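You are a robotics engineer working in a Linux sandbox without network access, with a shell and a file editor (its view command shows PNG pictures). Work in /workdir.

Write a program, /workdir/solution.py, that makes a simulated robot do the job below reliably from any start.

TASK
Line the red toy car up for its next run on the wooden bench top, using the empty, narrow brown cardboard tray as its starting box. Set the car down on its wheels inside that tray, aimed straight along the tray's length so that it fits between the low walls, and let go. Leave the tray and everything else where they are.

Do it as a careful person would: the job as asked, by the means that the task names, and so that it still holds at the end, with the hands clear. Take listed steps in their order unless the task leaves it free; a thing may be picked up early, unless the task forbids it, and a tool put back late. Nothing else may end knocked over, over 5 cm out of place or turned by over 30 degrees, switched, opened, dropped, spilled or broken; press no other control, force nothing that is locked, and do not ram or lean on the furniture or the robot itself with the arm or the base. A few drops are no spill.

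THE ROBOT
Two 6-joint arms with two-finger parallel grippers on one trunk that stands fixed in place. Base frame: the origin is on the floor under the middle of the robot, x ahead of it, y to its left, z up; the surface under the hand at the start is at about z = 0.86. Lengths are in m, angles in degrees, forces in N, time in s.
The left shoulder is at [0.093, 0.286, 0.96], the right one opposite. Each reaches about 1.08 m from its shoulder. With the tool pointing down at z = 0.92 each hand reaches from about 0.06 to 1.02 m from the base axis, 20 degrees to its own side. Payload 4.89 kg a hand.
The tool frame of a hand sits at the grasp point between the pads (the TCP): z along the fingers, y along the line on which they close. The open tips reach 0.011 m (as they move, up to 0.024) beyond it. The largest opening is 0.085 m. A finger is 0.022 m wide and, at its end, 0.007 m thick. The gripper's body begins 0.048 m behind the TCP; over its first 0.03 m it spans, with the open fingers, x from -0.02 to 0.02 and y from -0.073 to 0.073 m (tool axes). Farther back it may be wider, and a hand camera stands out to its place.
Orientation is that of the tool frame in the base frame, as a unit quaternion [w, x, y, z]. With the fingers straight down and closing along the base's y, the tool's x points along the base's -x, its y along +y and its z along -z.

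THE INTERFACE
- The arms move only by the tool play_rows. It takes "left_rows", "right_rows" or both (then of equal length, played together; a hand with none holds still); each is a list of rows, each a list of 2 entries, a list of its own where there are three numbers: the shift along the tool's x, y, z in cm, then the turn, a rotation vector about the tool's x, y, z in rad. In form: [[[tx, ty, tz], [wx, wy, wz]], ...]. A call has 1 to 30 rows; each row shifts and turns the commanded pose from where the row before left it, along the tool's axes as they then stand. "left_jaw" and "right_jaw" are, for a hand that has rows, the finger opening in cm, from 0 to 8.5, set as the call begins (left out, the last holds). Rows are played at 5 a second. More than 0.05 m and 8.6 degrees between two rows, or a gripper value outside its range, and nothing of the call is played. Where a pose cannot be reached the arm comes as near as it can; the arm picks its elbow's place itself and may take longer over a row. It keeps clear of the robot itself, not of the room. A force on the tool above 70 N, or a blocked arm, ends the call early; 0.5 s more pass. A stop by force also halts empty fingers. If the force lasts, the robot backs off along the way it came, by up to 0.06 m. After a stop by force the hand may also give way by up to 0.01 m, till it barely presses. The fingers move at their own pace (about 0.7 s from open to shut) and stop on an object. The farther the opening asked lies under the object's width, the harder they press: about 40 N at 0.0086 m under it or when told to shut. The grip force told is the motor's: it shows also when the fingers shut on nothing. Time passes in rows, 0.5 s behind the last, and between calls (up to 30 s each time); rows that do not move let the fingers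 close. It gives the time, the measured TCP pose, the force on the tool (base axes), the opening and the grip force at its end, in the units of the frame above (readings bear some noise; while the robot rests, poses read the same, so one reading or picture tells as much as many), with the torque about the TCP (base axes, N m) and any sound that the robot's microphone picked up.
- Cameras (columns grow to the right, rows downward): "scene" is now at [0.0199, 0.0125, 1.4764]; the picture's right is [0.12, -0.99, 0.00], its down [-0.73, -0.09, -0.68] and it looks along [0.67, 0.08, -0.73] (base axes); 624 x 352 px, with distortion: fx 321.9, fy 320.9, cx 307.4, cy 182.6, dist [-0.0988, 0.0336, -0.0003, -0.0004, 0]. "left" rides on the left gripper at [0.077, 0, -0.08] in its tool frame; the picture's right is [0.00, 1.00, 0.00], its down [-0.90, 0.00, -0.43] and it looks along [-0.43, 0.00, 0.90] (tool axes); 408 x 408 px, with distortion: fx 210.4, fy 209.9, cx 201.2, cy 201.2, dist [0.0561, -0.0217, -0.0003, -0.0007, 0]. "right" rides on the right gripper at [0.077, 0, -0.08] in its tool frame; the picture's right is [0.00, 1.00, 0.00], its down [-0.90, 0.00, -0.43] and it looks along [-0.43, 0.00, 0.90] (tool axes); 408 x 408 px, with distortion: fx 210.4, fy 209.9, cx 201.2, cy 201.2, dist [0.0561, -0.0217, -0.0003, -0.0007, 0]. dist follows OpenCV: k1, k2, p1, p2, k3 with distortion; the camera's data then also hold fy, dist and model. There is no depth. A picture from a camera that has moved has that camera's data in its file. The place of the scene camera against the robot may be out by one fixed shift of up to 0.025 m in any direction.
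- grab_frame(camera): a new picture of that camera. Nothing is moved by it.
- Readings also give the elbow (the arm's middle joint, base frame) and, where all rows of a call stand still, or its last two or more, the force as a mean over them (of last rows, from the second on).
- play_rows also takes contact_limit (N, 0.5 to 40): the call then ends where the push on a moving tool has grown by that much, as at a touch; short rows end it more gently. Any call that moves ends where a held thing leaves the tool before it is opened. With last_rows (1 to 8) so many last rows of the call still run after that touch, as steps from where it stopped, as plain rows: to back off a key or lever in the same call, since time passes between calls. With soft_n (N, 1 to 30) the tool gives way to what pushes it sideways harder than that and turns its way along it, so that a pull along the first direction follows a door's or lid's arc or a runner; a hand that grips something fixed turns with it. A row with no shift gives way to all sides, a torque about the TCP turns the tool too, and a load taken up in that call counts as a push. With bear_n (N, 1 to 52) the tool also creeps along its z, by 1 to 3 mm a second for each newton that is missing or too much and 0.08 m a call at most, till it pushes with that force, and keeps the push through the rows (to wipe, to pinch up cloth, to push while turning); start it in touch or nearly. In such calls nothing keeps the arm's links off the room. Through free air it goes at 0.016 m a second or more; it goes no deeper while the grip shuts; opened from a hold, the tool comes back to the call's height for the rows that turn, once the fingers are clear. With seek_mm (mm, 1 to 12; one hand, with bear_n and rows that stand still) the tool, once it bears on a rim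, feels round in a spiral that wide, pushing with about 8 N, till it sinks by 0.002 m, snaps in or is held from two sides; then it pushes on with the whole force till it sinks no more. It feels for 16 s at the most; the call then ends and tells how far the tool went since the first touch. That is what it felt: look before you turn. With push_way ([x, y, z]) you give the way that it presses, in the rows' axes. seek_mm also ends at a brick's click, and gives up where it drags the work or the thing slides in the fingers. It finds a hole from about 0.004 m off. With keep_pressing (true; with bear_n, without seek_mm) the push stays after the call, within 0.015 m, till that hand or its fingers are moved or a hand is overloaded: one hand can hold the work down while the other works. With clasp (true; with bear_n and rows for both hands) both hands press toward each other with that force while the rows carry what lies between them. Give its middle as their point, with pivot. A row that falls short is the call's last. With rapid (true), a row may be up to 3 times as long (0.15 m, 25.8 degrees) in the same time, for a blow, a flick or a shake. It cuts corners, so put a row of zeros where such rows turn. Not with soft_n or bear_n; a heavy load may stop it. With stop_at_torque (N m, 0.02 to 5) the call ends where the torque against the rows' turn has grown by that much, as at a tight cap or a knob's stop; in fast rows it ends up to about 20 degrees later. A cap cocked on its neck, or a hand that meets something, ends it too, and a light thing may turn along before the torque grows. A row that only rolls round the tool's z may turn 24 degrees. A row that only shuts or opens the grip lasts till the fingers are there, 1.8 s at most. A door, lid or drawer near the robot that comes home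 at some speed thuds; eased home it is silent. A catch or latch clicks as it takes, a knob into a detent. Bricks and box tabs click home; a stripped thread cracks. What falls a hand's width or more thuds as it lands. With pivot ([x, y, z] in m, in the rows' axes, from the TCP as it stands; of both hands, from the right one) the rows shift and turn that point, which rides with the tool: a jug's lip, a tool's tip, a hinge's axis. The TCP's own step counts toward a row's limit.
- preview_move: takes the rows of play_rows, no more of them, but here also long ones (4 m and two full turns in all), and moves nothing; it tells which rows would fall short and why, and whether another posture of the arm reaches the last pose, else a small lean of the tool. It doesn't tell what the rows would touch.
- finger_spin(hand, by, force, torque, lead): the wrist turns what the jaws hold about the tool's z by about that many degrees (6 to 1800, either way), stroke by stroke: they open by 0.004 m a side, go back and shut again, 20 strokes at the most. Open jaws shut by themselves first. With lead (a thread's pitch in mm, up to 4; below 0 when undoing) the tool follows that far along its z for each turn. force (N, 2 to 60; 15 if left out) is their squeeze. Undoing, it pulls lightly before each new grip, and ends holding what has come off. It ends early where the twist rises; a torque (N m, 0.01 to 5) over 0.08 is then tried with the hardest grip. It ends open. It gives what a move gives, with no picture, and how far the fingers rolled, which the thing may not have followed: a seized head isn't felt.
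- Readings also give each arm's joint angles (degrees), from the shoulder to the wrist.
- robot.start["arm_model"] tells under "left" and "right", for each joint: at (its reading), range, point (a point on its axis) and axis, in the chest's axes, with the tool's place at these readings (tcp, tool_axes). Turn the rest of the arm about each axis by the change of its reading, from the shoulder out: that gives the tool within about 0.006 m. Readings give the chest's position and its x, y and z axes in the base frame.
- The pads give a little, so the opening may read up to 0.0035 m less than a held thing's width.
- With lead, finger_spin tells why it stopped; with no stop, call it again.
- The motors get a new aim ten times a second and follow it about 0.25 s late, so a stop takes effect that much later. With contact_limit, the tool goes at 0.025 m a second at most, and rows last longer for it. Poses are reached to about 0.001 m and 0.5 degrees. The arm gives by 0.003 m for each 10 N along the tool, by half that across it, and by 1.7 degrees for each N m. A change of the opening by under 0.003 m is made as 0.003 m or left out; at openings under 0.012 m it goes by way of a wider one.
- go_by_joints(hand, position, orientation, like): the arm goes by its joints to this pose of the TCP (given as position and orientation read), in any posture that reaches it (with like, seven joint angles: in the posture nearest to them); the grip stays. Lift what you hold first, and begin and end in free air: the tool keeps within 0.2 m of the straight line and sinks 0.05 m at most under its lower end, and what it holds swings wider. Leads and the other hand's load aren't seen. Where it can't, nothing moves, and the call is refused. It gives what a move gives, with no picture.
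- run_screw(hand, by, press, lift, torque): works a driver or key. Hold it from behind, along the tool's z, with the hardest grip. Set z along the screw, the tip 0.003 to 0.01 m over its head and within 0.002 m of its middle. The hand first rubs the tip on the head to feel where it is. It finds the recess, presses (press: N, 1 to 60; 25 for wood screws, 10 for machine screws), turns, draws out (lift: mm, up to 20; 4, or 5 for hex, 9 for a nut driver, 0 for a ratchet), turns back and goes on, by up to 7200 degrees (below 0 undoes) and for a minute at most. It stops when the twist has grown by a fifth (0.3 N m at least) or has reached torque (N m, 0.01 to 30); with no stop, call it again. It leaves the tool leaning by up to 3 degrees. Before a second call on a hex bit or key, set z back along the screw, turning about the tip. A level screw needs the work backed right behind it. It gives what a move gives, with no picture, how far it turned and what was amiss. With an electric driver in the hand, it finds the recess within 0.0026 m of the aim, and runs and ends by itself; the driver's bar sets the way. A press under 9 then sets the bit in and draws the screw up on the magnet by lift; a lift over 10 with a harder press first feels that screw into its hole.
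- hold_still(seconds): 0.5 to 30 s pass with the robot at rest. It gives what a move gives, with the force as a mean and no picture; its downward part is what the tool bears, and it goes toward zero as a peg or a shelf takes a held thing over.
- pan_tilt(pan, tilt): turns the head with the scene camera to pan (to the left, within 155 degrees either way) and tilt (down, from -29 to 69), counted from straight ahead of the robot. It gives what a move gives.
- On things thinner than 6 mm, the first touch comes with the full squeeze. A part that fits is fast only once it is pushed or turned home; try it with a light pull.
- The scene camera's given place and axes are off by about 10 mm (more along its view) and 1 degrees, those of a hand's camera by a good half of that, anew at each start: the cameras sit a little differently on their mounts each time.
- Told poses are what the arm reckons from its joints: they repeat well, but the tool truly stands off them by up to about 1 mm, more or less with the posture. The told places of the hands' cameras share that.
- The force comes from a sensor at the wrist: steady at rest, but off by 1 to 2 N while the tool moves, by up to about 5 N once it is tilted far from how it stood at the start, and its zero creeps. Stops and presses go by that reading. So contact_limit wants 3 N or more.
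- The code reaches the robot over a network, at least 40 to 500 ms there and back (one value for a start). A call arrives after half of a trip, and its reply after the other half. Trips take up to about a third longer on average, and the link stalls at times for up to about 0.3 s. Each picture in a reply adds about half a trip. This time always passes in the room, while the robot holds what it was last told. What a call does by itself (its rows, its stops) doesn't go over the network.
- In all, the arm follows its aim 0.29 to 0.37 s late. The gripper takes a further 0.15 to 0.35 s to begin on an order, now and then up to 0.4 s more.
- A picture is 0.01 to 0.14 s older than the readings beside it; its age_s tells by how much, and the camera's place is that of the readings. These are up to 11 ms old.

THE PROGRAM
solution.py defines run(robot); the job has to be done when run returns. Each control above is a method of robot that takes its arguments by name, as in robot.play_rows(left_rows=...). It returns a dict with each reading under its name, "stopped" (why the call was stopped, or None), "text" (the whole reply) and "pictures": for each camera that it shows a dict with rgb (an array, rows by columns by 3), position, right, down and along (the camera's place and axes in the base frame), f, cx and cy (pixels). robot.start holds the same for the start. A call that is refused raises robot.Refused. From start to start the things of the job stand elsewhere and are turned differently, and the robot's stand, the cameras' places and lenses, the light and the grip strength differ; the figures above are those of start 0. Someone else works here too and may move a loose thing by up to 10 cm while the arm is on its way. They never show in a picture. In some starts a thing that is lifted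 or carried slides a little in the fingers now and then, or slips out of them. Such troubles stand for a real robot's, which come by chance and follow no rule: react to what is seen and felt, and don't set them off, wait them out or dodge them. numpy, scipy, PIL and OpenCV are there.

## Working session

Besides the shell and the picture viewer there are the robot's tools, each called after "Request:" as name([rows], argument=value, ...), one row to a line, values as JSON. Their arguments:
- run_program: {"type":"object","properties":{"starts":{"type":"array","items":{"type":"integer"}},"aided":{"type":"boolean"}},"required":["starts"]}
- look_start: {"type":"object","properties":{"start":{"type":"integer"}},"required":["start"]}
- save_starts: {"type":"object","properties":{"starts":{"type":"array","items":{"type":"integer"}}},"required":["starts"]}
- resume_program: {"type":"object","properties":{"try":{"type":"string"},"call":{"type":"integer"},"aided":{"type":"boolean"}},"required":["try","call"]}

Start 0 reads:
time: 0.0
left_position: [0.5094, 0.3924, 1.1654]
left_orientation: [0.0, 0.001, 1.0, -0.001]
left_wrist_force: [0.0, 0.0, 0.0]
left_moment: [0.0, 0.0, 0.0]
left_finger_gap: 0.0853
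left_grip_force: 0.1
left_joint angles: [-13.8, -8.3, 0.0, 94.3, 86.0, 89.9, -14.0]
left_elbow: [0.002, 0.3991, 1.381]
right_position: [0.5433, -0.1384, 1.131]
right_orientation: [0.0, 0.0, 1.0, 0.0]
right_wrist_force: [0.0, 0.0, 0.0]
right_moment: [0.0, 0.0, 0.0]
right_finger_gap: 0.0853
right_grip_force: 0.0
right_joint angles: [16.4, 6.9, 0.0, 84.4, 91.3, 90.0, 16.4]
right_elbow: [0.107, -0.3989, 1.3819]
chest position: [0.0, 0.0001, 0.96]
chest axes: [[1.0, 0.0, 0.0], [0.0, 1.0, 0.0], [0.0, 0.0, 1.0]]
head pan, tilt: [6.8, 47.3]
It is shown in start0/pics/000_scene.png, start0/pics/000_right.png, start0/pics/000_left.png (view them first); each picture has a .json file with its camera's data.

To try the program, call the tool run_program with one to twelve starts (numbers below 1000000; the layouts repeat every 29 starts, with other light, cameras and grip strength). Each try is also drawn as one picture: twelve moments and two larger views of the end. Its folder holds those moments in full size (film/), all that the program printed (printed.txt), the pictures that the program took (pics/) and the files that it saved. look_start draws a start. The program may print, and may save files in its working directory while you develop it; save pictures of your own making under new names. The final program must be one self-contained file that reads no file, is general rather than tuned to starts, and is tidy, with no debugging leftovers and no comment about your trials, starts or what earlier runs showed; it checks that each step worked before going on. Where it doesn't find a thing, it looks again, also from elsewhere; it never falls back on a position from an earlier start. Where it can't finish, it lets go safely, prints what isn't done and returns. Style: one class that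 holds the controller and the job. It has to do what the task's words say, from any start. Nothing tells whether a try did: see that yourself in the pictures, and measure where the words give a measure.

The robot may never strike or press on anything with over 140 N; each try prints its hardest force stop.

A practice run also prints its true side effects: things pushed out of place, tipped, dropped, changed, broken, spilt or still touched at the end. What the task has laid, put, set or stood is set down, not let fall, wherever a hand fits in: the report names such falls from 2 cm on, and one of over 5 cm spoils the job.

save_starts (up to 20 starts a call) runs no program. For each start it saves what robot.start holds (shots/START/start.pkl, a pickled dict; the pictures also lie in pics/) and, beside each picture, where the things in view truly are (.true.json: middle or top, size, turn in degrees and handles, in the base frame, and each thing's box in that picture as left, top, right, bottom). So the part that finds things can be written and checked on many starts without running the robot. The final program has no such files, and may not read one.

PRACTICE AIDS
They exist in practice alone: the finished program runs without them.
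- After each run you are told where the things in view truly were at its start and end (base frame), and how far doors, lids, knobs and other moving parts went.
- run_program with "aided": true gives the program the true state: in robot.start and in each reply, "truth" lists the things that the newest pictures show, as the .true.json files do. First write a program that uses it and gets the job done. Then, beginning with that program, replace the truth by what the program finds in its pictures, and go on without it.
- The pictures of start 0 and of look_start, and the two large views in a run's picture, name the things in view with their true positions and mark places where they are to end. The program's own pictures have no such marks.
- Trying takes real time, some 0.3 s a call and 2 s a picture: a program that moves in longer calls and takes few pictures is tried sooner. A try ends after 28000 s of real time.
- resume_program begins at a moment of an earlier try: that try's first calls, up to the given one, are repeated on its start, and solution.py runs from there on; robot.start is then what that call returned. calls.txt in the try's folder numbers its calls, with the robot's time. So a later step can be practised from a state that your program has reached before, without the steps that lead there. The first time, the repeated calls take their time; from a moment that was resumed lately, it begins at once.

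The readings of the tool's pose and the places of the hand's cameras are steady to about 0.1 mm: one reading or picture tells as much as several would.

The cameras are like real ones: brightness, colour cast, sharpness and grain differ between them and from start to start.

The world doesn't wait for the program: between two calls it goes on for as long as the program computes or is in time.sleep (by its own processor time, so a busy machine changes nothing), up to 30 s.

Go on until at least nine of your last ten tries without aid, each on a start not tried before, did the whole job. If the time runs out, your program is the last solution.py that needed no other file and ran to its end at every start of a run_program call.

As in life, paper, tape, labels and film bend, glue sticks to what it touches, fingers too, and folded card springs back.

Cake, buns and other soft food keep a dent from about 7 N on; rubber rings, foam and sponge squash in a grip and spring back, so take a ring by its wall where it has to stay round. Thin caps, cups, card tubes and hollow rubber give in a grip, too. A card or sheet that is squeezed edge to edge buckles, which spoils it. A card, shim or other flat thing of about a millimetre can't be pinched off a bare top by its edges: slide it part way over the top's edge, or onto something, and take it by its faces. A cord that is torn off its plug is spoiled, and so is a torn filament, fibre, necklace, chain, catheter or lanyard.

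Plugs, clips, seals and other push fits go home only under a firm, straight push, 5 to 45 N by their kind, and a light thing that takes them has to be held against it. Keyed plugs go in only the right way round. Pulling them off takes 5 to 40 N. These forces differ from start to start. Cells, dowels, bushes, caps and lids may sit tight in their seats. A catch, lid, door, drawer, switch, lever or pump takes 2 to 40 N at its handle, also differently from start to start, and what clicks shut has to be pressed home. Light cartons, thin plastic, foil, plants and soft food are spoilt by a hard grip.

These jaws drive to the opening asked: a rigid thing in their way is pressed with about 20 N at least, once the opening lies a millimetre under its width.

View /workdir/start0/pics/000_scene.png

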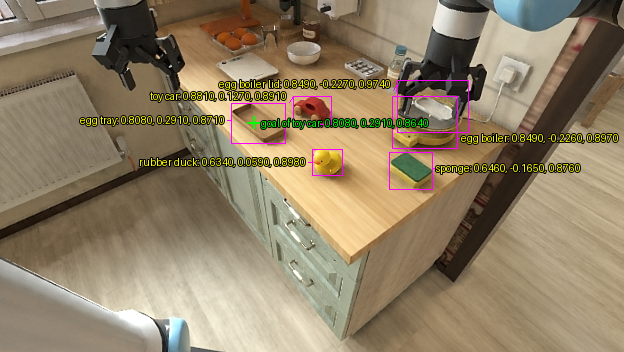

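View /workdir/start0/pics/000_right.png

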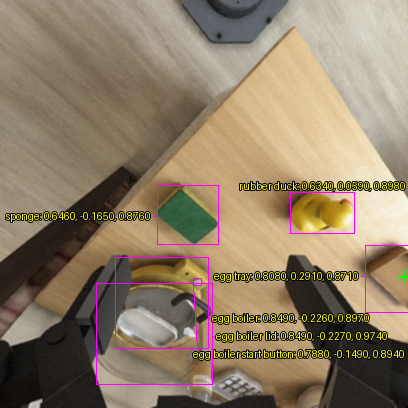

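View /workdir/start0/pics/000_left.png

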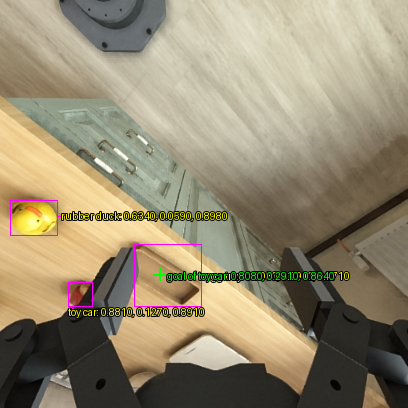

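```bash
cd /workdir; ls -laR . | head -50; for f in start0/pics/*.json; do echo $f; cat $f; echo; done; nproc; python3 -c "import cv2, scipy, numpy; print(cv2.__version__, scipy.__version__, numpy.__version__)"
```

```text
.:
total 16
drwxr-xr-x  4 agent agent 4096 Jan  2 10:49 .
drwxr-xr-x 22 root  root  4096 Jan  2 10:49 ..
drwxr-xr-x  2 agent agent 4096 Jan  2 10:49 pics
drwxr-xr-x  3 agent agent 4096 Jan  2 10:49 start0

./pics:
total 8
drwxr-xr-x 2 agent agent 4096 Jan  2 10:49 .
drwxr-xr-x 4 agent agent 4096 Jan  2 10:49 ..

./start0:
total 12
drwxr-xr-x 3 agent agent 4096 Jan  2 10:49 .
drwxr-xr-x 4 agent agent 4096 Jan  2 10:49 ..
drwxr-xr-x 2 agent agent 4096 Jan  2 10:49 pics

./start0/pics:
total 836
drwxr-xr-x 2 agent agent   4096 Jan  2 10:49 .
drwxr-xr-x 3 agent agent   4096 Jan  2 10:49 ..
-rw-r--r-- 1 agent agent    274 Jan  1  1970 000_left.json
-rw-r--r-- 1 agent agent 234708 Jan  1  1970 000_left.png
-rw-r--r-- 1 agent agent    275 Jan  1  1970 000_right.json
-rw-r--r-- 1 agent agent 250249 Jan  1  1970 000_right.png
-rw-r--r-- 1 agent agent    278 Jan  1  1970 000_scene.json
-rw-r--r-- 1 agent agent 344048 Jan  1  1970 000_scene.png
start0/pics/000_left.json
{"position": [0.4313, 0.394, 1.2458], "right": [0.0018, 1.0, -0.0014], "down": [0.9028, -0.001, 0.4302], "along": [0.4302, -0.002, -0.9028], "f": 210.4, "cx": 201.2, "cy": 201.2, "fy": 209.9, "dist": [0.0561, -0.0217, -0.0003, -0.0007, 0], "model": "radial", "age_s": 0.046}
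start0/pics/000_right.json
{"position": [0.4655, -0.1378, 1.211], "right": [-0.0006, 1.0, 0.0001], "down": [0.9026, 0.0005, 0.4306], "along": [0.4306, 0.0004, -0.9026], "f": 210.4, "cx": 201.2, "cy": 201.2, "fy": 209.9, "dist": [0.0561, -0.0217, -0.0003, -0.0007, 0], "model": "radial", "age_s": 0.028}
start0/pics/000_scene.json
{"position": [0.0199, 0.0125, 1.4764], "right": [0.1177, -0.9931, 0.0], "down": [-0.7296, -0.0865, -0.6784], "along": [0.6736, 0.0798, -0.7347], "f": 321.9, "cx": 307.4, "cy": 182.6, "fy": 320.9, "dist": [-0.0988, 0.0336, -0.0003, -0.0004, 0], "model": "radial", "age_s": 0.029}
2
4.12.0 1.16.1 2.3.5
```

Request:
save_starts(starts=[0,1,2,3,4,5,6,7,8,9,10,11,12,13,14])

```text
shots/0: start.pkl, pics/000_scene.true.json, pics/000_right.true.json, pics/000_left.true.json
shots/1: start.pkl, pics/000_scene.true.json, pics/000_right.true.json, pics/000_left.true.json
shots/2: start.pkl, pics/000_scene.true.json, pics/000_right.true.json, pics/000_left.true.json
shots/3: start.pkl, pics/000_scene.true.json, pics/000_right.true.json, pics/000_left.true.json
shots/4: start.pkl, pics/000_scene.true.json, pics/000_right.true.json, pics/000_left.true.json
shots/5: start.pkl, pics/000_scene.true.json, pics/000_right.true.json, pics/000_left.true.json
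shots/6: start.pkl, pics/000_scene.true.json, pics/000_right.true.json, pics/000_left.true.json
shots/7: start.pkl, pics/000_scene.true.json, pics/000_right.true.json, pics/000_left.true.json
shots/8: start.pkl, pics/000_scene.true.json, pics/000_right.true.json, pics/000_left.true.json
shots/9: start.pkl, pics/000_scene.true.json, pics/000_right.true.json, pics/000_left.true.json
shots/10: start.pkl, pics/000_scene.true.json, pics/000_right.true.json, pics/000_left.true.json
shots/11: start.pkl, pics/000_scene.true.json, pics/000_right.true.json, pics/000_left.true.json
shots/12: start.pkl, pics/000_scene.true.json, pics/000_right.true.json, pics/000_left.true.json
shots/13: start.pkl, pics/000_scene.true.json, pics/000_right.true.json, pics/000_left.true.json
shots/14: start.pkl, pics/000_scene.true.json, pics/000_right.true.json, pics/000_left.true.json
```

```bash
cd /workdir; ls -R shots | head -40
```

```text
shots:
0
1
10
11
12
13
14
2
3
4
5
6
7
8
9

shots/0:
pics
start.pkl

shots/0/pics:
000_left.json
000_left.png
000_left.true.json
000_right.json
000_right.png
000_right.true.json
000_scene.json
000_scene.png
000_scene.true.json

shots/1:
pics
start.pkl

shots/1/pics:
000_left.json
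000_left.png
000_left.true.json
```

Request:
save_starts(starts=[15,16,17,18,19,20,21,22,23,24,25,26,27,28])

```text
shots/15: start.pkl, pics/000_scene.true.json, pics/000_right.true.json, pics/000_left.true.json
shots/16: start.pkl, pics/000_scene.true.json, pics/000_right.true.json, pics/000_left.true.json
shots/17: start.pkl, pics/000_scene.true.json, pics/000_right.true.json, pics/000_left.true.json
shots/18: start.pkl, pics/000_scene.true.json, pics/000_right.true.json, pics/000_left.true.json
shots/19: start.pkl, pics/000_scene.true.json, pics/000_right.true.json, pics/000_left.true.json
shots/20: start.pkl, pics/000_scene.true.json, pics/000_right.true.json, pics/000_left.true.json
shots/21: start.pkl, pics/000_scene.true.json, pics/000_right.true.json, pics/000_left.true.json
shots/22: start.pkl, pics/000_scene.true.json, pics/000_right.true.json, pics/000_left.true.json
shots/23: start.pkl, pics/000_scene.true.json, pics/000_right.true.json, pics/000_left.true.json
shots/24: start.pkl, pics/000_scene.true.json, pics/000_right.true.json, pics/000_left.true.json
shots/25: start.pkl, pics/000_scene.true.json, pics/000_right.true.json, pics/000_left.true.json
shots/26: start.pkl, pics/000_scene.true.json, pics/000_right.true.json, pics/000_left.true.json
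shots/27: start.pkl, pics/000_scene.true.json, pics/000_right.true.json, pics/000_left.true.json
shots/28: start.pkl, pics/000_scene.true.json, pics/000_right.true.json, pics/000_left.true.json
```

```bash
cd /workdir; cat shots/0/pics/000_scene.true.json; echo; python3 -c "
import pickle
s=pickle.load(open('shots/0/start.pkl','rb'))
for k,v in s.items():
    if k=='pictures':
        for c,p in v.items(): print(c,{a:(b if a!='rgb' else b.shape) for a,b in p.items()})
    else: print(k,repr(v))
"
```

```text
{"time_s": 0.0, "things": [{"name": "toy car", "centre": [0.881, 0.127, 0.891], "size": [0.125, 0.062, 0.062], "yaw": 59.0, "tilt": 0, "foot_top_z": [0.86, 0.922], "box": [293, 96, 331, 124]}, {"name": "egg tray", "top": [0.808, 0.291, 0.864], "size": [0.182, 0.072], "yaw": 48.0}, {"name": "sponge", "centre": [0.646, -0.165, 0.876], "corners": [[0.593, -0.175, 0.889], [0.635, -0.218, 0.863], [0.698, -0.154, 0.863], [0.656, -0.112, 0.863]], "top_z": 0.892, "box": [389, 152, 432, 189]}, {"name": "rubber duck", "centre": [0.634, 0.059, 0.898], "size": [0.086, 0.068, 0.075], "yaw": 135.0, "tilt": 0, "foot_top_z": [0.86, 0.935], "box": [312, 149, 342, 175]}, {"name": "egg boiler start button", "centre": [0.788, -0.149, 0.894], "handles": [[0.788, -0.149, 0.897]], "moves": "slides", "axis": [0.0, 0.0, -1.0], "now": -0.0, "shut_open": [0.0, 0.002]}, {"name": "egg boiler lid", "centre": [0.849, -0.227, 0.974], "handles": [[0.768, -0.146, 0.959]], "moves": "turns", "axis": [0.71, 0.71, 0.0], "pivot": [0.924, -0.302, 0.925], "now": -0.0, "shut_open": [0.0, 105.0], "box": [397, 80, 468, 132]}, {"name": "egg boiler", "centre": [0.849, -0.226, 0.897], "size": [0.18, 0.22, 0.075], "yaw": -135.0, "tilt": 0, "foot_top_z": [0.86, 0.934], "box": [392, 96, 457, 148]}, {"name": "egg tray",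 "centre": [0.808, 0.291, 0.871], "size": [0.19, 0.08, 0.022], "yaw": 48.0, "tilt": 0, "foot_top_z": [0.86, 0.882], "box": [231, 103, 285, 143]}]}
stopped None
text 'time: 0.0\nleft_position: [0.5094, 0.3924, 1.1654]\nleft_orientation: [0.0, 0.001, 1.0, -0.001]\nleft_wrist_force: [0.0, 0.0, 0.0]\nleft_moment: [0.0, 0.0, 0.0]\nleft_finger_gap: 0.0853\nleft_grip_force: 0.1\nleft_joint angles: [-13.8, -8.3, 0.0, 94.3, 86.0, 89.9, -14.0]\nleft_elbow: [0.002, 0.3991, 1.381]\nright_position: [0.5433, -0.1384, 1.131]\nright_orientation: [0.0, 0.0, 1.0, 0.0]\nright_wrist_force: [0.0, 0.0, 0.0]\nright_moment: [0.0, 0.0, 0.0]\nright_finger_gap: 0.0853\nright_grip_force: 0.0\nright_joint angles: [16.4, 6.9, 0.0, 84.4, 91.3, 90.0, 16.4]\nright_elbow: [0.107, -0.3989, 1.3819]\nchest position: [0.0, 0.0001, 0.96]\nchest axes: [[1.0, 0.0, 0.0], [0.0, 1.0, 0.0], [0.0, 0.0, 1.0]]\nhead pan, tilt: [6.8, 47.3]'
time 0.0
left_position [0.5094, 0.3924, 1.1654]
left_orientation [0.0, 0.001, 1.0, -0.001]
left_wrist_force [0.0, 0.0, 0.0]
left_moment [0.0, 0.0, 0.0]
left_finger_gap 0.0853
left_grip_force 0.1
left_joint angles [-13.8, -8.3, 0.0, 94.3, 86.0, 89.9, -14.0]
left_elbow [0.002, 0.3991, 1.381]
right_position [0.5433, -0.1384, 1.131]
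right_orientation [0.0, 0.0, 1.0, 0.0]
right_wrist_force [0.0, 0.0, 0.0]
right_moment [0.0, 0.0, 0.0]
right_finger_gap 0.0853
right_grip_force 0.0
right_joint angles [16.4, 6.9, 0.0, 84.4, 91.3, 90.0, 16.4]
right_elbow [0.107, -0.3989, 1.3819]
chest position [0.0, 0.0001, 0.96]
chest axes [[1.0, 0.0, 0.0], [0.0, 1.0, 0.0], [0.0, 0.0, 1.0]]
head pan, tilt [6.8, 47.3]
scene {'position': array([0.0199, 0.0125, 1.4764]), 'right': array([ 0.1177, -0.9931,  0.    ]), 'down': array([-0.7296, -0.0865, -0.6784]), 'along': array([ 0.6736,  0.0798, -0.7347]), 'f': 321.9, 'cx': 307.4, 'cy': 182.6, 'fy': 320.9, 'dist': array([-0.0988,  0.0336, -0.0003, -0.0004,  0.    ]), 'model': 'radial', 'age_s': 0.029, 'rgb': (352, 624, 3)}
right {'position': array([ 0.4655, -0.1378,  1.211 ]), 'right': array([-6.e-04,  1.e+00,  1.e-04]), 'down': array([9.026e-01, 5.000e-04, 4.306e-01]), 'along': array([ 4.306e-01,  4.000e-04, -9.026e-01]), 'f': 210.4, 'cx': 201.2, 'cy': 201.2, 'fy': 209.9, 'dist': array([ 0.0561, -0.0217, -0.0003, -0.0007,  0.    ]), 'model': 'radial', 'age_s': 0.028, 'rgb': (408, 408, 3)}
left {'position': array([0.4313, 0.394 , 1.2458]), 'right': array([ 0.0018,  1.    , -0.0014]), 'down': array([ 0.9028, -0.001 ,  0.4302]), 'along': array([ 0.4302, -0.002 , -0.9028]), 'f': 210.4, 'cx': 201.2, 'cy': 201.2, 'fy': 209.9, 'dist': array([ 0.0561, -0.0217, -0.0003, -0.0007,  0.    ]), 'model': 'radial', 'age_s': 0.046, 'rgb': (408, 408, 3)}
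arm_model {'left': {'at': [-13.83, -8.27, 0.0, 94.32, 85.99, 89.95, -13.96], 'range': [[-170.0, 170.0], [-95.0, 112.0], [0.0, 0.0], [2.0, 164.0], [-66.0, 273.0], [-170.0, 170.0], [-175.0, 175.0]], 'point': [[0.06, 0.42, 0.0], [0.093, 0.286, 0.0], [0.093, 0.286, 0.0], [0.0023, 0.3986, 0.4206], [0.382, 0.4921, 0.4476], [0.4124, 0.3687, 0.4476], [0.5094, 0.3925, 0.3475]], 'axis': [[0.0, 0.0, -1.0], [-0.239, 0.971, 0.0], [0.0, 0.0, 0.0], [-0.239, 0.971, 0.0], [0.239, -0.971, 0.0], [0.971, 0.239, -0.0009], [0.0007, 0.0011, 1.0]], 'slides': [False, False, False, False, False, False, False], 'tcp': [0.5093, 0.3924, 0.2055], 'tool_axes': [[-1.0, 0.0023, 0.0007], [0.0023, 1.0, -0.0011], [-0.0007, -0.0011, -1.0]]}, 'right': {'at': [16.39, 6.94, 0.0, 84.35, 91.28, 89.98, 16.4], 'range': [[-170.0, 170.0], [-95.0, 112.0], [0.0, 0.0], [2.0, 164.0], [-66.0, 273.0], [-170.0, 170.0], [-175.0, 175.0]], 'point': [[0.06, -0.42, 0.0], [0.0211, -0.2876, 0.0], [0.0211, -0.2876, 0.0], [0.1073, -0.3988, 0.4219], [0.4833, -0.2882, 0.4131], [0.4474, -0.1664, 0.4131], [0.5433, -0.1381, 0.3131]], 'axis': [[0.0, 0.0, 1.0], [-0.2821, 0.9594, 0.0], [0.0, 0.0, 0.0], [-0.2821, 0.9594, 0.0], [0.2821, -0.9594, 0.0], [-0.9594, -0.2821, 0.0001], [-0.0002, 0.0003, -1.0]], 'slides': [False, False, False, False, False, False, False], 'tcp': [0.5433, -0.1381, 0.171], 'tool_axes': [[-1.0, 0.0001, 0.0002], [0.0001, 1.0, 0.0003], [-0.0002, 0.0003, -1.0]]}}
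```

```bash
cd /workdir; python3 -c "
import pickle,json
import numpy as np
for i in range(29):
    s=pickle.load(open(f'shots/{i}/start.pkl','rb'))
    t={}
    for c in ['left','right','scene']:
        for th in json.load(open(f'shots/{i}/pics/000_{c}.true.json'))['things']:
            if 'centre' in th: t[th['name']]=th
    print(i,'L',s['left_position'],'R',s['right_position'],s['head pan, tilt'], s['chest position'], s['pictures']['scene']['rgb'].shape if 'pictures' in s else '')
    for n,th in t.items():
        if 'car' in n or 'tray' in n: print('   ',n,th['centre'],th.get('size'),th.get('yaw'),th.get('tilt'),th.get('foot_top_z'))
    print('    others',[n for n in t if not('car' in n or 'tray' in n)])
"
python3 -c "
import cv2,numpy as np
for k in range(3):
    ims=[]
    for i in range(k*10,k*10+10):
        im=cv2.imread(f'/workdir/shots/{i}/pics/000_scene.png') if i<29 else np.zeros((352,624,3),np.uint8)
        im=cv2.resize(im,(624,352))
        cv2.putText(im,str(i),(5,25),0,0.9,(0,0,255),2); ims.append(im)
    cv2.imwrite(f'/tmp/m{k}.png',np.vstack([np.hstack(ims[j:j+2]) for j in range(0,10,2)]))
"
```

```text
0 L [0.5094, 0.3924, 1.1654] R [0.5433, -0.1384, 1.131] [6.8, 47.3] [0.0, 0.0001, 0.96] (352, 624, 3)
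    toy car [0.881, 0.127, 0.891] [0.125, 0.062, 0.062] 59.0 0 [0.86, 0.922]
    egg tray [0.808, 0.291, 0.871] [0.19, 0.08, 0.022] 48.0 0 [0.86, 0.882]
    others ['sponge', 'rubber duck', 'egg boiler start button', 'egg boiler lid', 'egg boiler']
1 L [0.5721, 0.3131, 1.1536] R [0.5278, -0.1898, 1.1778] [2.5, 44.7] [-0.0001, -0.0, 0.9599] (352, 624, 3)
    toy car [0.847, 0.014, 0.891] [0.125, 0.062, 0.062] 72.0 0 [0.86, 0.922]
    egg tray [0.706, 0.182, 0.871] [0.19, 0.08, 0.022] 134.0 0 [0.86, 0.882]
    others ['sponge', 'egg boiler lid', 'egg boiler start button', 'rubber duck', 'egg boiler']
2 L [0.5034, 0.2474, 1.1809] R [0.6263, -0.2744, 1.1339] [7.1, 29.3] [0.0001, 0.0, 0.9599] (352, 624, 3)
    toy car [0.959, -0.071, 0.891] [0.125, 0.062, 0.062] 67.0 0 [0.86, 0.922]
    others ['egg boiler lid', 'sponge', 'egg boiler start button', 'egg boiler', 'egg boiler plug', 'rubber duck', 'egg boiler cord', 'lid']
3 L [0.5688, 0.4152, 1.193] R [0.5487, -0.1151, 1.132] [7.7, 42.3] [-0.0001, -0.0001, 0.9599] (352, 624, 3)
    toy car [0.849, 0.071, 0.891] [0.125, 0.062, 0.062] 68.0 0 [0.86, 0.922]
    egg tray [0.772, 0.189, 0.871] [0.19, 0.08, 0.022] -135.0 0 [0.86, 0.882]
    others ['sponge', 'rubber duck', 'egg boiler start button', 'egg boiler lid', 'egg boiler']
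4 L [0.5236, 0.3922, 1.1932] R [0.4723, -0.0423, 1.1083] [7.8, 27.2] [0.0, 0.0001, 0.9599] (352, 624, 3)
    toy car [0.919, 0.185, 0.891] [0.125, 0.062, 0.062] -176.0 0 [0.86, 0.922]
    others ['sponge', 'egg boiler start button', 'rubber duck', 'egg boiler lid', 'egg boiler']
5 L [0.5646, 0.2808, 1.1258] R [0.5451, -0.1301, 1.1088] [11.6, 34.9] [-0.0002, 0.0001, 0.96] (352, 624, 3)
    toy car [0.87, 0.013, 0.891] [0.125, 0.062, 0.062] 154.0 0 [0.86, 0.922]
    egg tray [0.756, 0.163, 0.871] [0.19, 0.08, 0.022] 81.0 0 [0.86, 0.882]
    others ['sponge', 'rubber duck', 'egg boiler start button', 'egg boiler lid', 'egg boiler', 'right bench top drawer']
6 L [0.4884, 0.275, 1.2061] R [0.5626, -0.233, 1.1384] [2.7, 33.6] [0.0, 0.0001, 0.9601] (352, 624, 3)
    toy car [0.984, -0.013, 0.891] [0.125, 0.062, 0.062] 17.0 0 [0.86, 0.922]
    others ['sponge', 'egg boiler lid', 'egg boiler start button', 'rubber duck', 'egg boiler', 'egg boiler plug']
7 L [0.465, 0.3134, 1.2024] R [0.4668, -0.0811, 1.1999] [24.9, 41.7] [0.0001, 0.0, 0.9599] (352, 624, 3)
    toy car [0.812, 0.06, 0.891] [0.125, 0.062, 0.062] 3.0 0 [0.86, 0.922]
    egg tray [0.676, 0.228, 0.871] [0.19, 0.08, 0.022] 133.0 0 [0.86, 0.882]
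    others ['sponge', 'rubber duck', 'egg boiler start button', 'egg boiler lid']
8 L [0.5955, 0.4412, 1.1691] R [0.4694, -0.0686, 1.1395] [1.6, 37.5] [0.0001, 0.0001, 0.9601] (352, 624, 3)
    toy car [0.842, 0.07, 0.891] [0.125, 0.062, 0.062] 14.0 0 [0.86, 0.922]
    egg tray [0.715, 0.228, 0.871] [0.19, 0.08, 0.022] 73.0 0 [0.86, 0.882]
    others ['rubber duck', 'sponge', 'egg boiler start button', 'egg boiler lid']
9 L [0.6419, 0.3799, 1.1304] R [0.5269, -0.1909, 1.1463] [12.4, 41.9] [-0.0, 0.0001, 0.9599] (352, 624, 3)
    toy car [0.939, -0.038, 0.891] [0.125, 0.062, 0.062] -12.0 0 [0.86, 0.922]
    egg tray [0.803, 0.187, 0.871] [0.19, 0.08, 0.022] 16.0 0 [0.86, 0.882]
    others ['sponge', 'egg boiler start button', 'egg boiler lid', 'rubber duck', 'egg boiler']
10 L [0.4577, 0.3249, 1.1668] R [0.54, -0.1511, 1.1589] [-7.0, 32.4] [0.0001, 0.0003, 0.9601] (352, 624, 3)
    toy car [0.798, 0.001, 0.891] [0.125, 0.062, 0.062] 48.0 0 [0.86, 0.922]
    egg tray [0.668, 0.231, 0.871] [0.19, 0.08, 0.022] -172.0 0 [0.86, 0.882]
    others ['sponge', 'egg boiler lid', 'egg boiler start button', 'rubber duck', 'egg boiler']
11 L [0.5377, 0.1576, 1.1428] R [0.6121, -0.328, 1.1194] [-13.5, 33.0] [-0.0001, 0.0, 0.9599] (352, 624, 3)
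    toy car [0.952, -0.098, 0.891] [0.125, 0.062, 0.062] 169.0 0 [0.86, 0.922]
    egg tray [0.858, 0.045, 0.871] [0.19, 0.08, 0.022] -114.0 0 [0.86, 0.882]
    others ['egg boiler lid', 'sponge', 'egg boiler start button', 'egg boiler', 'egg boiler plug', 'rubber duck', 'egg boiler cord']
12 L [0.5449, 0.2872, 1.1366] R [0.4558, -0.1304, 1.1905] [5.5, 31.0] [0.0001, -0.0001, 0.9601] (352, 624, 3)
    toy car [0.937, -0.021, 0.891] [0.125, 0.062, 0.062] -144.0 0 [0.86, 0.922]
    egg tray [0.859, 0.118, 0.871] [0.19, 0.08, 0.022] 78.0 0 [0.86, 0.882]
    others ['sponge', 'rubber duck', 'egg boiler start button', 'egg boiler lid']
13 L [0.616, 0.4775, 1.1605] R [0.4656, -0.0899, 1.1708] [4.0, 40.4] [-0.0, -0.0, 0.9599] (352, 624, 3)
    toy car [0.759, 0.096, 0.891] [0.125, 0.062, 0.062] -50.0 0 [0.86, 0.922]
    egg tray [0.707, 0.255, 0.871] [0.19, 0.08, 0.022] -135.0 0 [0.86, 0.882]
    others ['sponge', 'rubber duck', 'egg boiler start button', 'egg boiler lid', 'egg boiler']
14 L [0.5257, 0.1934, 1.1229] R [0.5275, -0.1895, 1.112] [-12.2, 29.5] [-0.0, 0.0, 0.9599] (352, 624, 3)
    toy car [0.902, -0.073, 0.891] [0.125, 0.062, 0.062] -57.0 0 [0.86, 0.922]
    egg tray [0.795, 0.121, 0.871] [0.19, 0.08, 0.022] 78.0 0 [0.86, 0.882]
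    others ['sponge', 'rubber duck', 'egg boiler start button', 'egg boiler lid', 'egg boiler']
15 L [0.6381, 0.2298, 1.1076] R [0.5402, -0.1501, 1.1723] [-1.7, 29.4] [-0.0001, -0.0001, 0.96] (352, 624, 3)
    toy car [0.974, -0.098, 0.891] [0.125, 0.062, 0.062] -106.0 0 [0.86, 0.922]
    egg tray [0.828, 0.155, 0.871] [0.19, 0.08, 0.022] -110.0 0 [0.86, 0.882]
    others ['sponge', 'rubber duck', 'egg boiler start button', 'egg boiler lid', 'egg boiler']
16 L [0.4884, 0.276, 1.1695] R [0.5543, -0.0824, 1.1077] [13.0, 42.2] [-0.0001, 0.0001, 0.96] (352, 624, 3)
    toy car [0.892, 0.065, 0.891] [0.125, 0.062, 0.062] 59.0 0 [0.86, 0.922]
    egg tray [0.768, 0.209, 0.871] [0.19, 0.08, 0.022] 7.0 0 [0.86, 0.882]
    others ['rubber duck', 'sponge', 'egg boiler start button', 'egg boiler lid', 'egg boiler']
17 L [0.5745, 0.2787, 1.1195] R [0.458, -0.1248, 1.2031] [24.9, 33.7] [0.0, 0.0, 0.9603] (352, 624, 3)
    toy car [0.798, -0.004, 0.891] [0.125, 0.062, 0.062] 89.0 0 [0.86, 0.922]
    egg tray [0.692, 0.187, 0.871] [0.19, 0.08, 0.022] 53.0 0 [0.86, 0.882]
    others ['sponge', 'rubber duck', 'egg boiler start button', 'egg boiler lid']
18 L [0.4959, 0.2614, 1.1525] R [0.5275, -0.1895, 1.1889] [3.6, 32.8] [-0.0001, 0.0, 0.9601] (352, 624, 3)
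    toy car [0.876, -0.037, 0.891] [0.125, 0.062, 0.062] -23.0 0 [0.86, 0.922]
    egg tray [0.754, 0.165, 0.871] [0.19, 0.08, 0.022] -115.0 0 [0.86, 0.882]
    others ['sponge', 'rubber duck', 'egg boiler lid', 'egg boiler start button', 'egg boiler']
19 L [0.4444, 0.3413, 1.188] R [0.5509, -0.1052, 1.133] [23.4, 50.7] [-0.0003, -0.0, 0.9603] (352, 624, 3)
    toy car [0.861, 0.121, 0.891] [0.125, 0.062, 0.062] 52.0 0 [0.86, 0.922]
    egg tray [0.737, 0.341, 0.871] [0.19, 0.08, 0.022] -123.0 0 [0.86, 0.882]
    others ['sponge', 'egg boiler start button', 'egg boiler lid', 'rubber duck', 'egg boiler']
20 L [0.6123, 0.2672, 1.1305] R [0.5335, -0.1728, 1.1886] [13.9, 33.8] [-0.0, 0.0001, 0.96] (352, 624, 3)
    toy car [0.905, -0.088, 0.891] [0.125, 0.062, 0.062] 149.0 0 [0.86, 0.922]
    egg tray [0.768, 0.11, 0.871] [0.19, 0.08, 0.022] -69.0 0 [0.86, 0.882]
    others ['rubber duck', 'sponge', 'egg boiler start button', 'egg boiler lid']
21 L [0.6132, 0.4502, 1.1204] R [0.5411, -0.146, 1.1458] [19.8, 39.6] [-0.0, 0.0001, 0.9599] (352, 624, 3)
    toy car [0.786, 0.099, 0.891] [0.125, 0.062, 0.062] 83.0 0 [0.86, 0.922]
    egg tray [0.689, 0.231, 0.871] [0.19, 0.08, 0.022] -120.0 0 [0.86, 0.882]
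    others ['sponge', 'egg boiler start button', 'rubber duck', 'egg boiler lid', 'egg boiler']
22 L [0.5199, 0.2105, 1.1887] R [0.6086, -0.2545, 1.1322] [16.9, 28.1] [-0.0, -0.0001, 0.96] (352, 624, 3)
    toy car [0.938, -0.025, 0.891] [0.125, 0.062, 0.062] -89.0 0 [0.86, 0.922]
    egg tray [0.81, 0.16, 0.871] [0.19, 0.08, 0.022] 144.0 0 [0.86, 0.882]
    others ['egg boiler lid', 'sponge', 'egg boiler start button', 'rubber duck', 'egg boiler', 'egg boiler cord']
23 L [0.5322, 0.3096, 1.1395] R [0.4653, -0.0919, 1.1618] [7.6, 41.2] [0.0, -0.0001, 0.96] (352, 624, 3)
    toy car [1.03, 0.076, 0.891] [0.125, 0.062, 0.062] 177.0 0 [0.86, 0.922]
    others ['sponge', 'egg boiler start button', 'rubber duck', 'egg boiler lid']
24 L [0.5409, 0.3186, 1.1353] R [0.5352, -0.1675, 1.148] [-9.5, 38.2] [-0.0001, -0.0001, 0.9599] (352, 624, 3)
    toy car [0.878, -0.057, 0.891] [0.125, 0.062, 0.062] 152.0 0 [0.86, 0.922]
    egg tray [0.757, 0.165, 0.871] [0.19, 0.08, 0.022] -55.0 0 [0.86, 0.882]
    others ['sponge', 'rubber duck', 'egg boiler start button', 'egg boiler lid', 'egg boiler']
25 L [0.5509, 0.3682, 1.1246] R [0.4702, -0.0617, 1.1227] [28.5, 30.3] [0.0, -0.0, 0.96] (352, 624, 3)
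    toy car [0.82, 0.059, 0.891] [0.125, 0.062, 0.062] -180.0 0 [0.86, 0.922]
    egg tray [0.726, 0.207, 0.871] [0.19, 0.08, 0.022] -128.0 0 [0.86, 0.882]
    others ['rubber duck', 'sponge', 'egg boiler start button', 'egg boiler lid']
26 L [0.5614, 0.3344, 1.1274] R [0.4635, -0.1018, 1.1607] [-6.8, 39.8] [-0.0001, 0.0001, 0.9601] (352, 624, 3)
    toy car [0.937, -0.025, 0.891] [0.125, 0.062, 0.062] 53.0 0 [0.86, 0.922]
    egg tray [0.801, 0.203, 0.871] [0.19, 0.08, 0.022] 160.0 0 [0.86, 0.882]
    others ['sponge', 'rubber duck', 'egg boiler start button', 'egg boiler lid']
27 L [0.6334, 0.3598, 1.1126] R [0.4635, -0.0991, 1.2056] [17.3, 43.5] [-0.0, 0.0, 0.96] (352, 624, 3)
    toy car [0.84, 0.057, 0.891] [0.125, 0.062, 0.062] 58.0 0 [0.86, 0.922]
    egg tray [0.733, 0.188, 0.871] [0.19, 0.08, 0.022] -112.0 0 [0.86, 0.882]
    others ['rubber duck', 'sponge']
28 L [0.4916, 0.2693, 1.2051] R [0.5397, -0.1501, 1.0986] [12.9, 33.3] [0.0001, 0.0, 0.9599] (352, 624, 3)
    toy car [0.902, -0.055, 0.891] [0.125, 0.062, 0.062] 102.0 0 [0.86, 0.922]
    egg tray [0.757, 0.186, 0.871] [0.19, 0.08, 0.022] 172.0 0 [0.86, 0.882]
    others ['sponge', 'rubber duck', 'egg boiler start button', 'egg boiler lid', 'egg boiler']
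```

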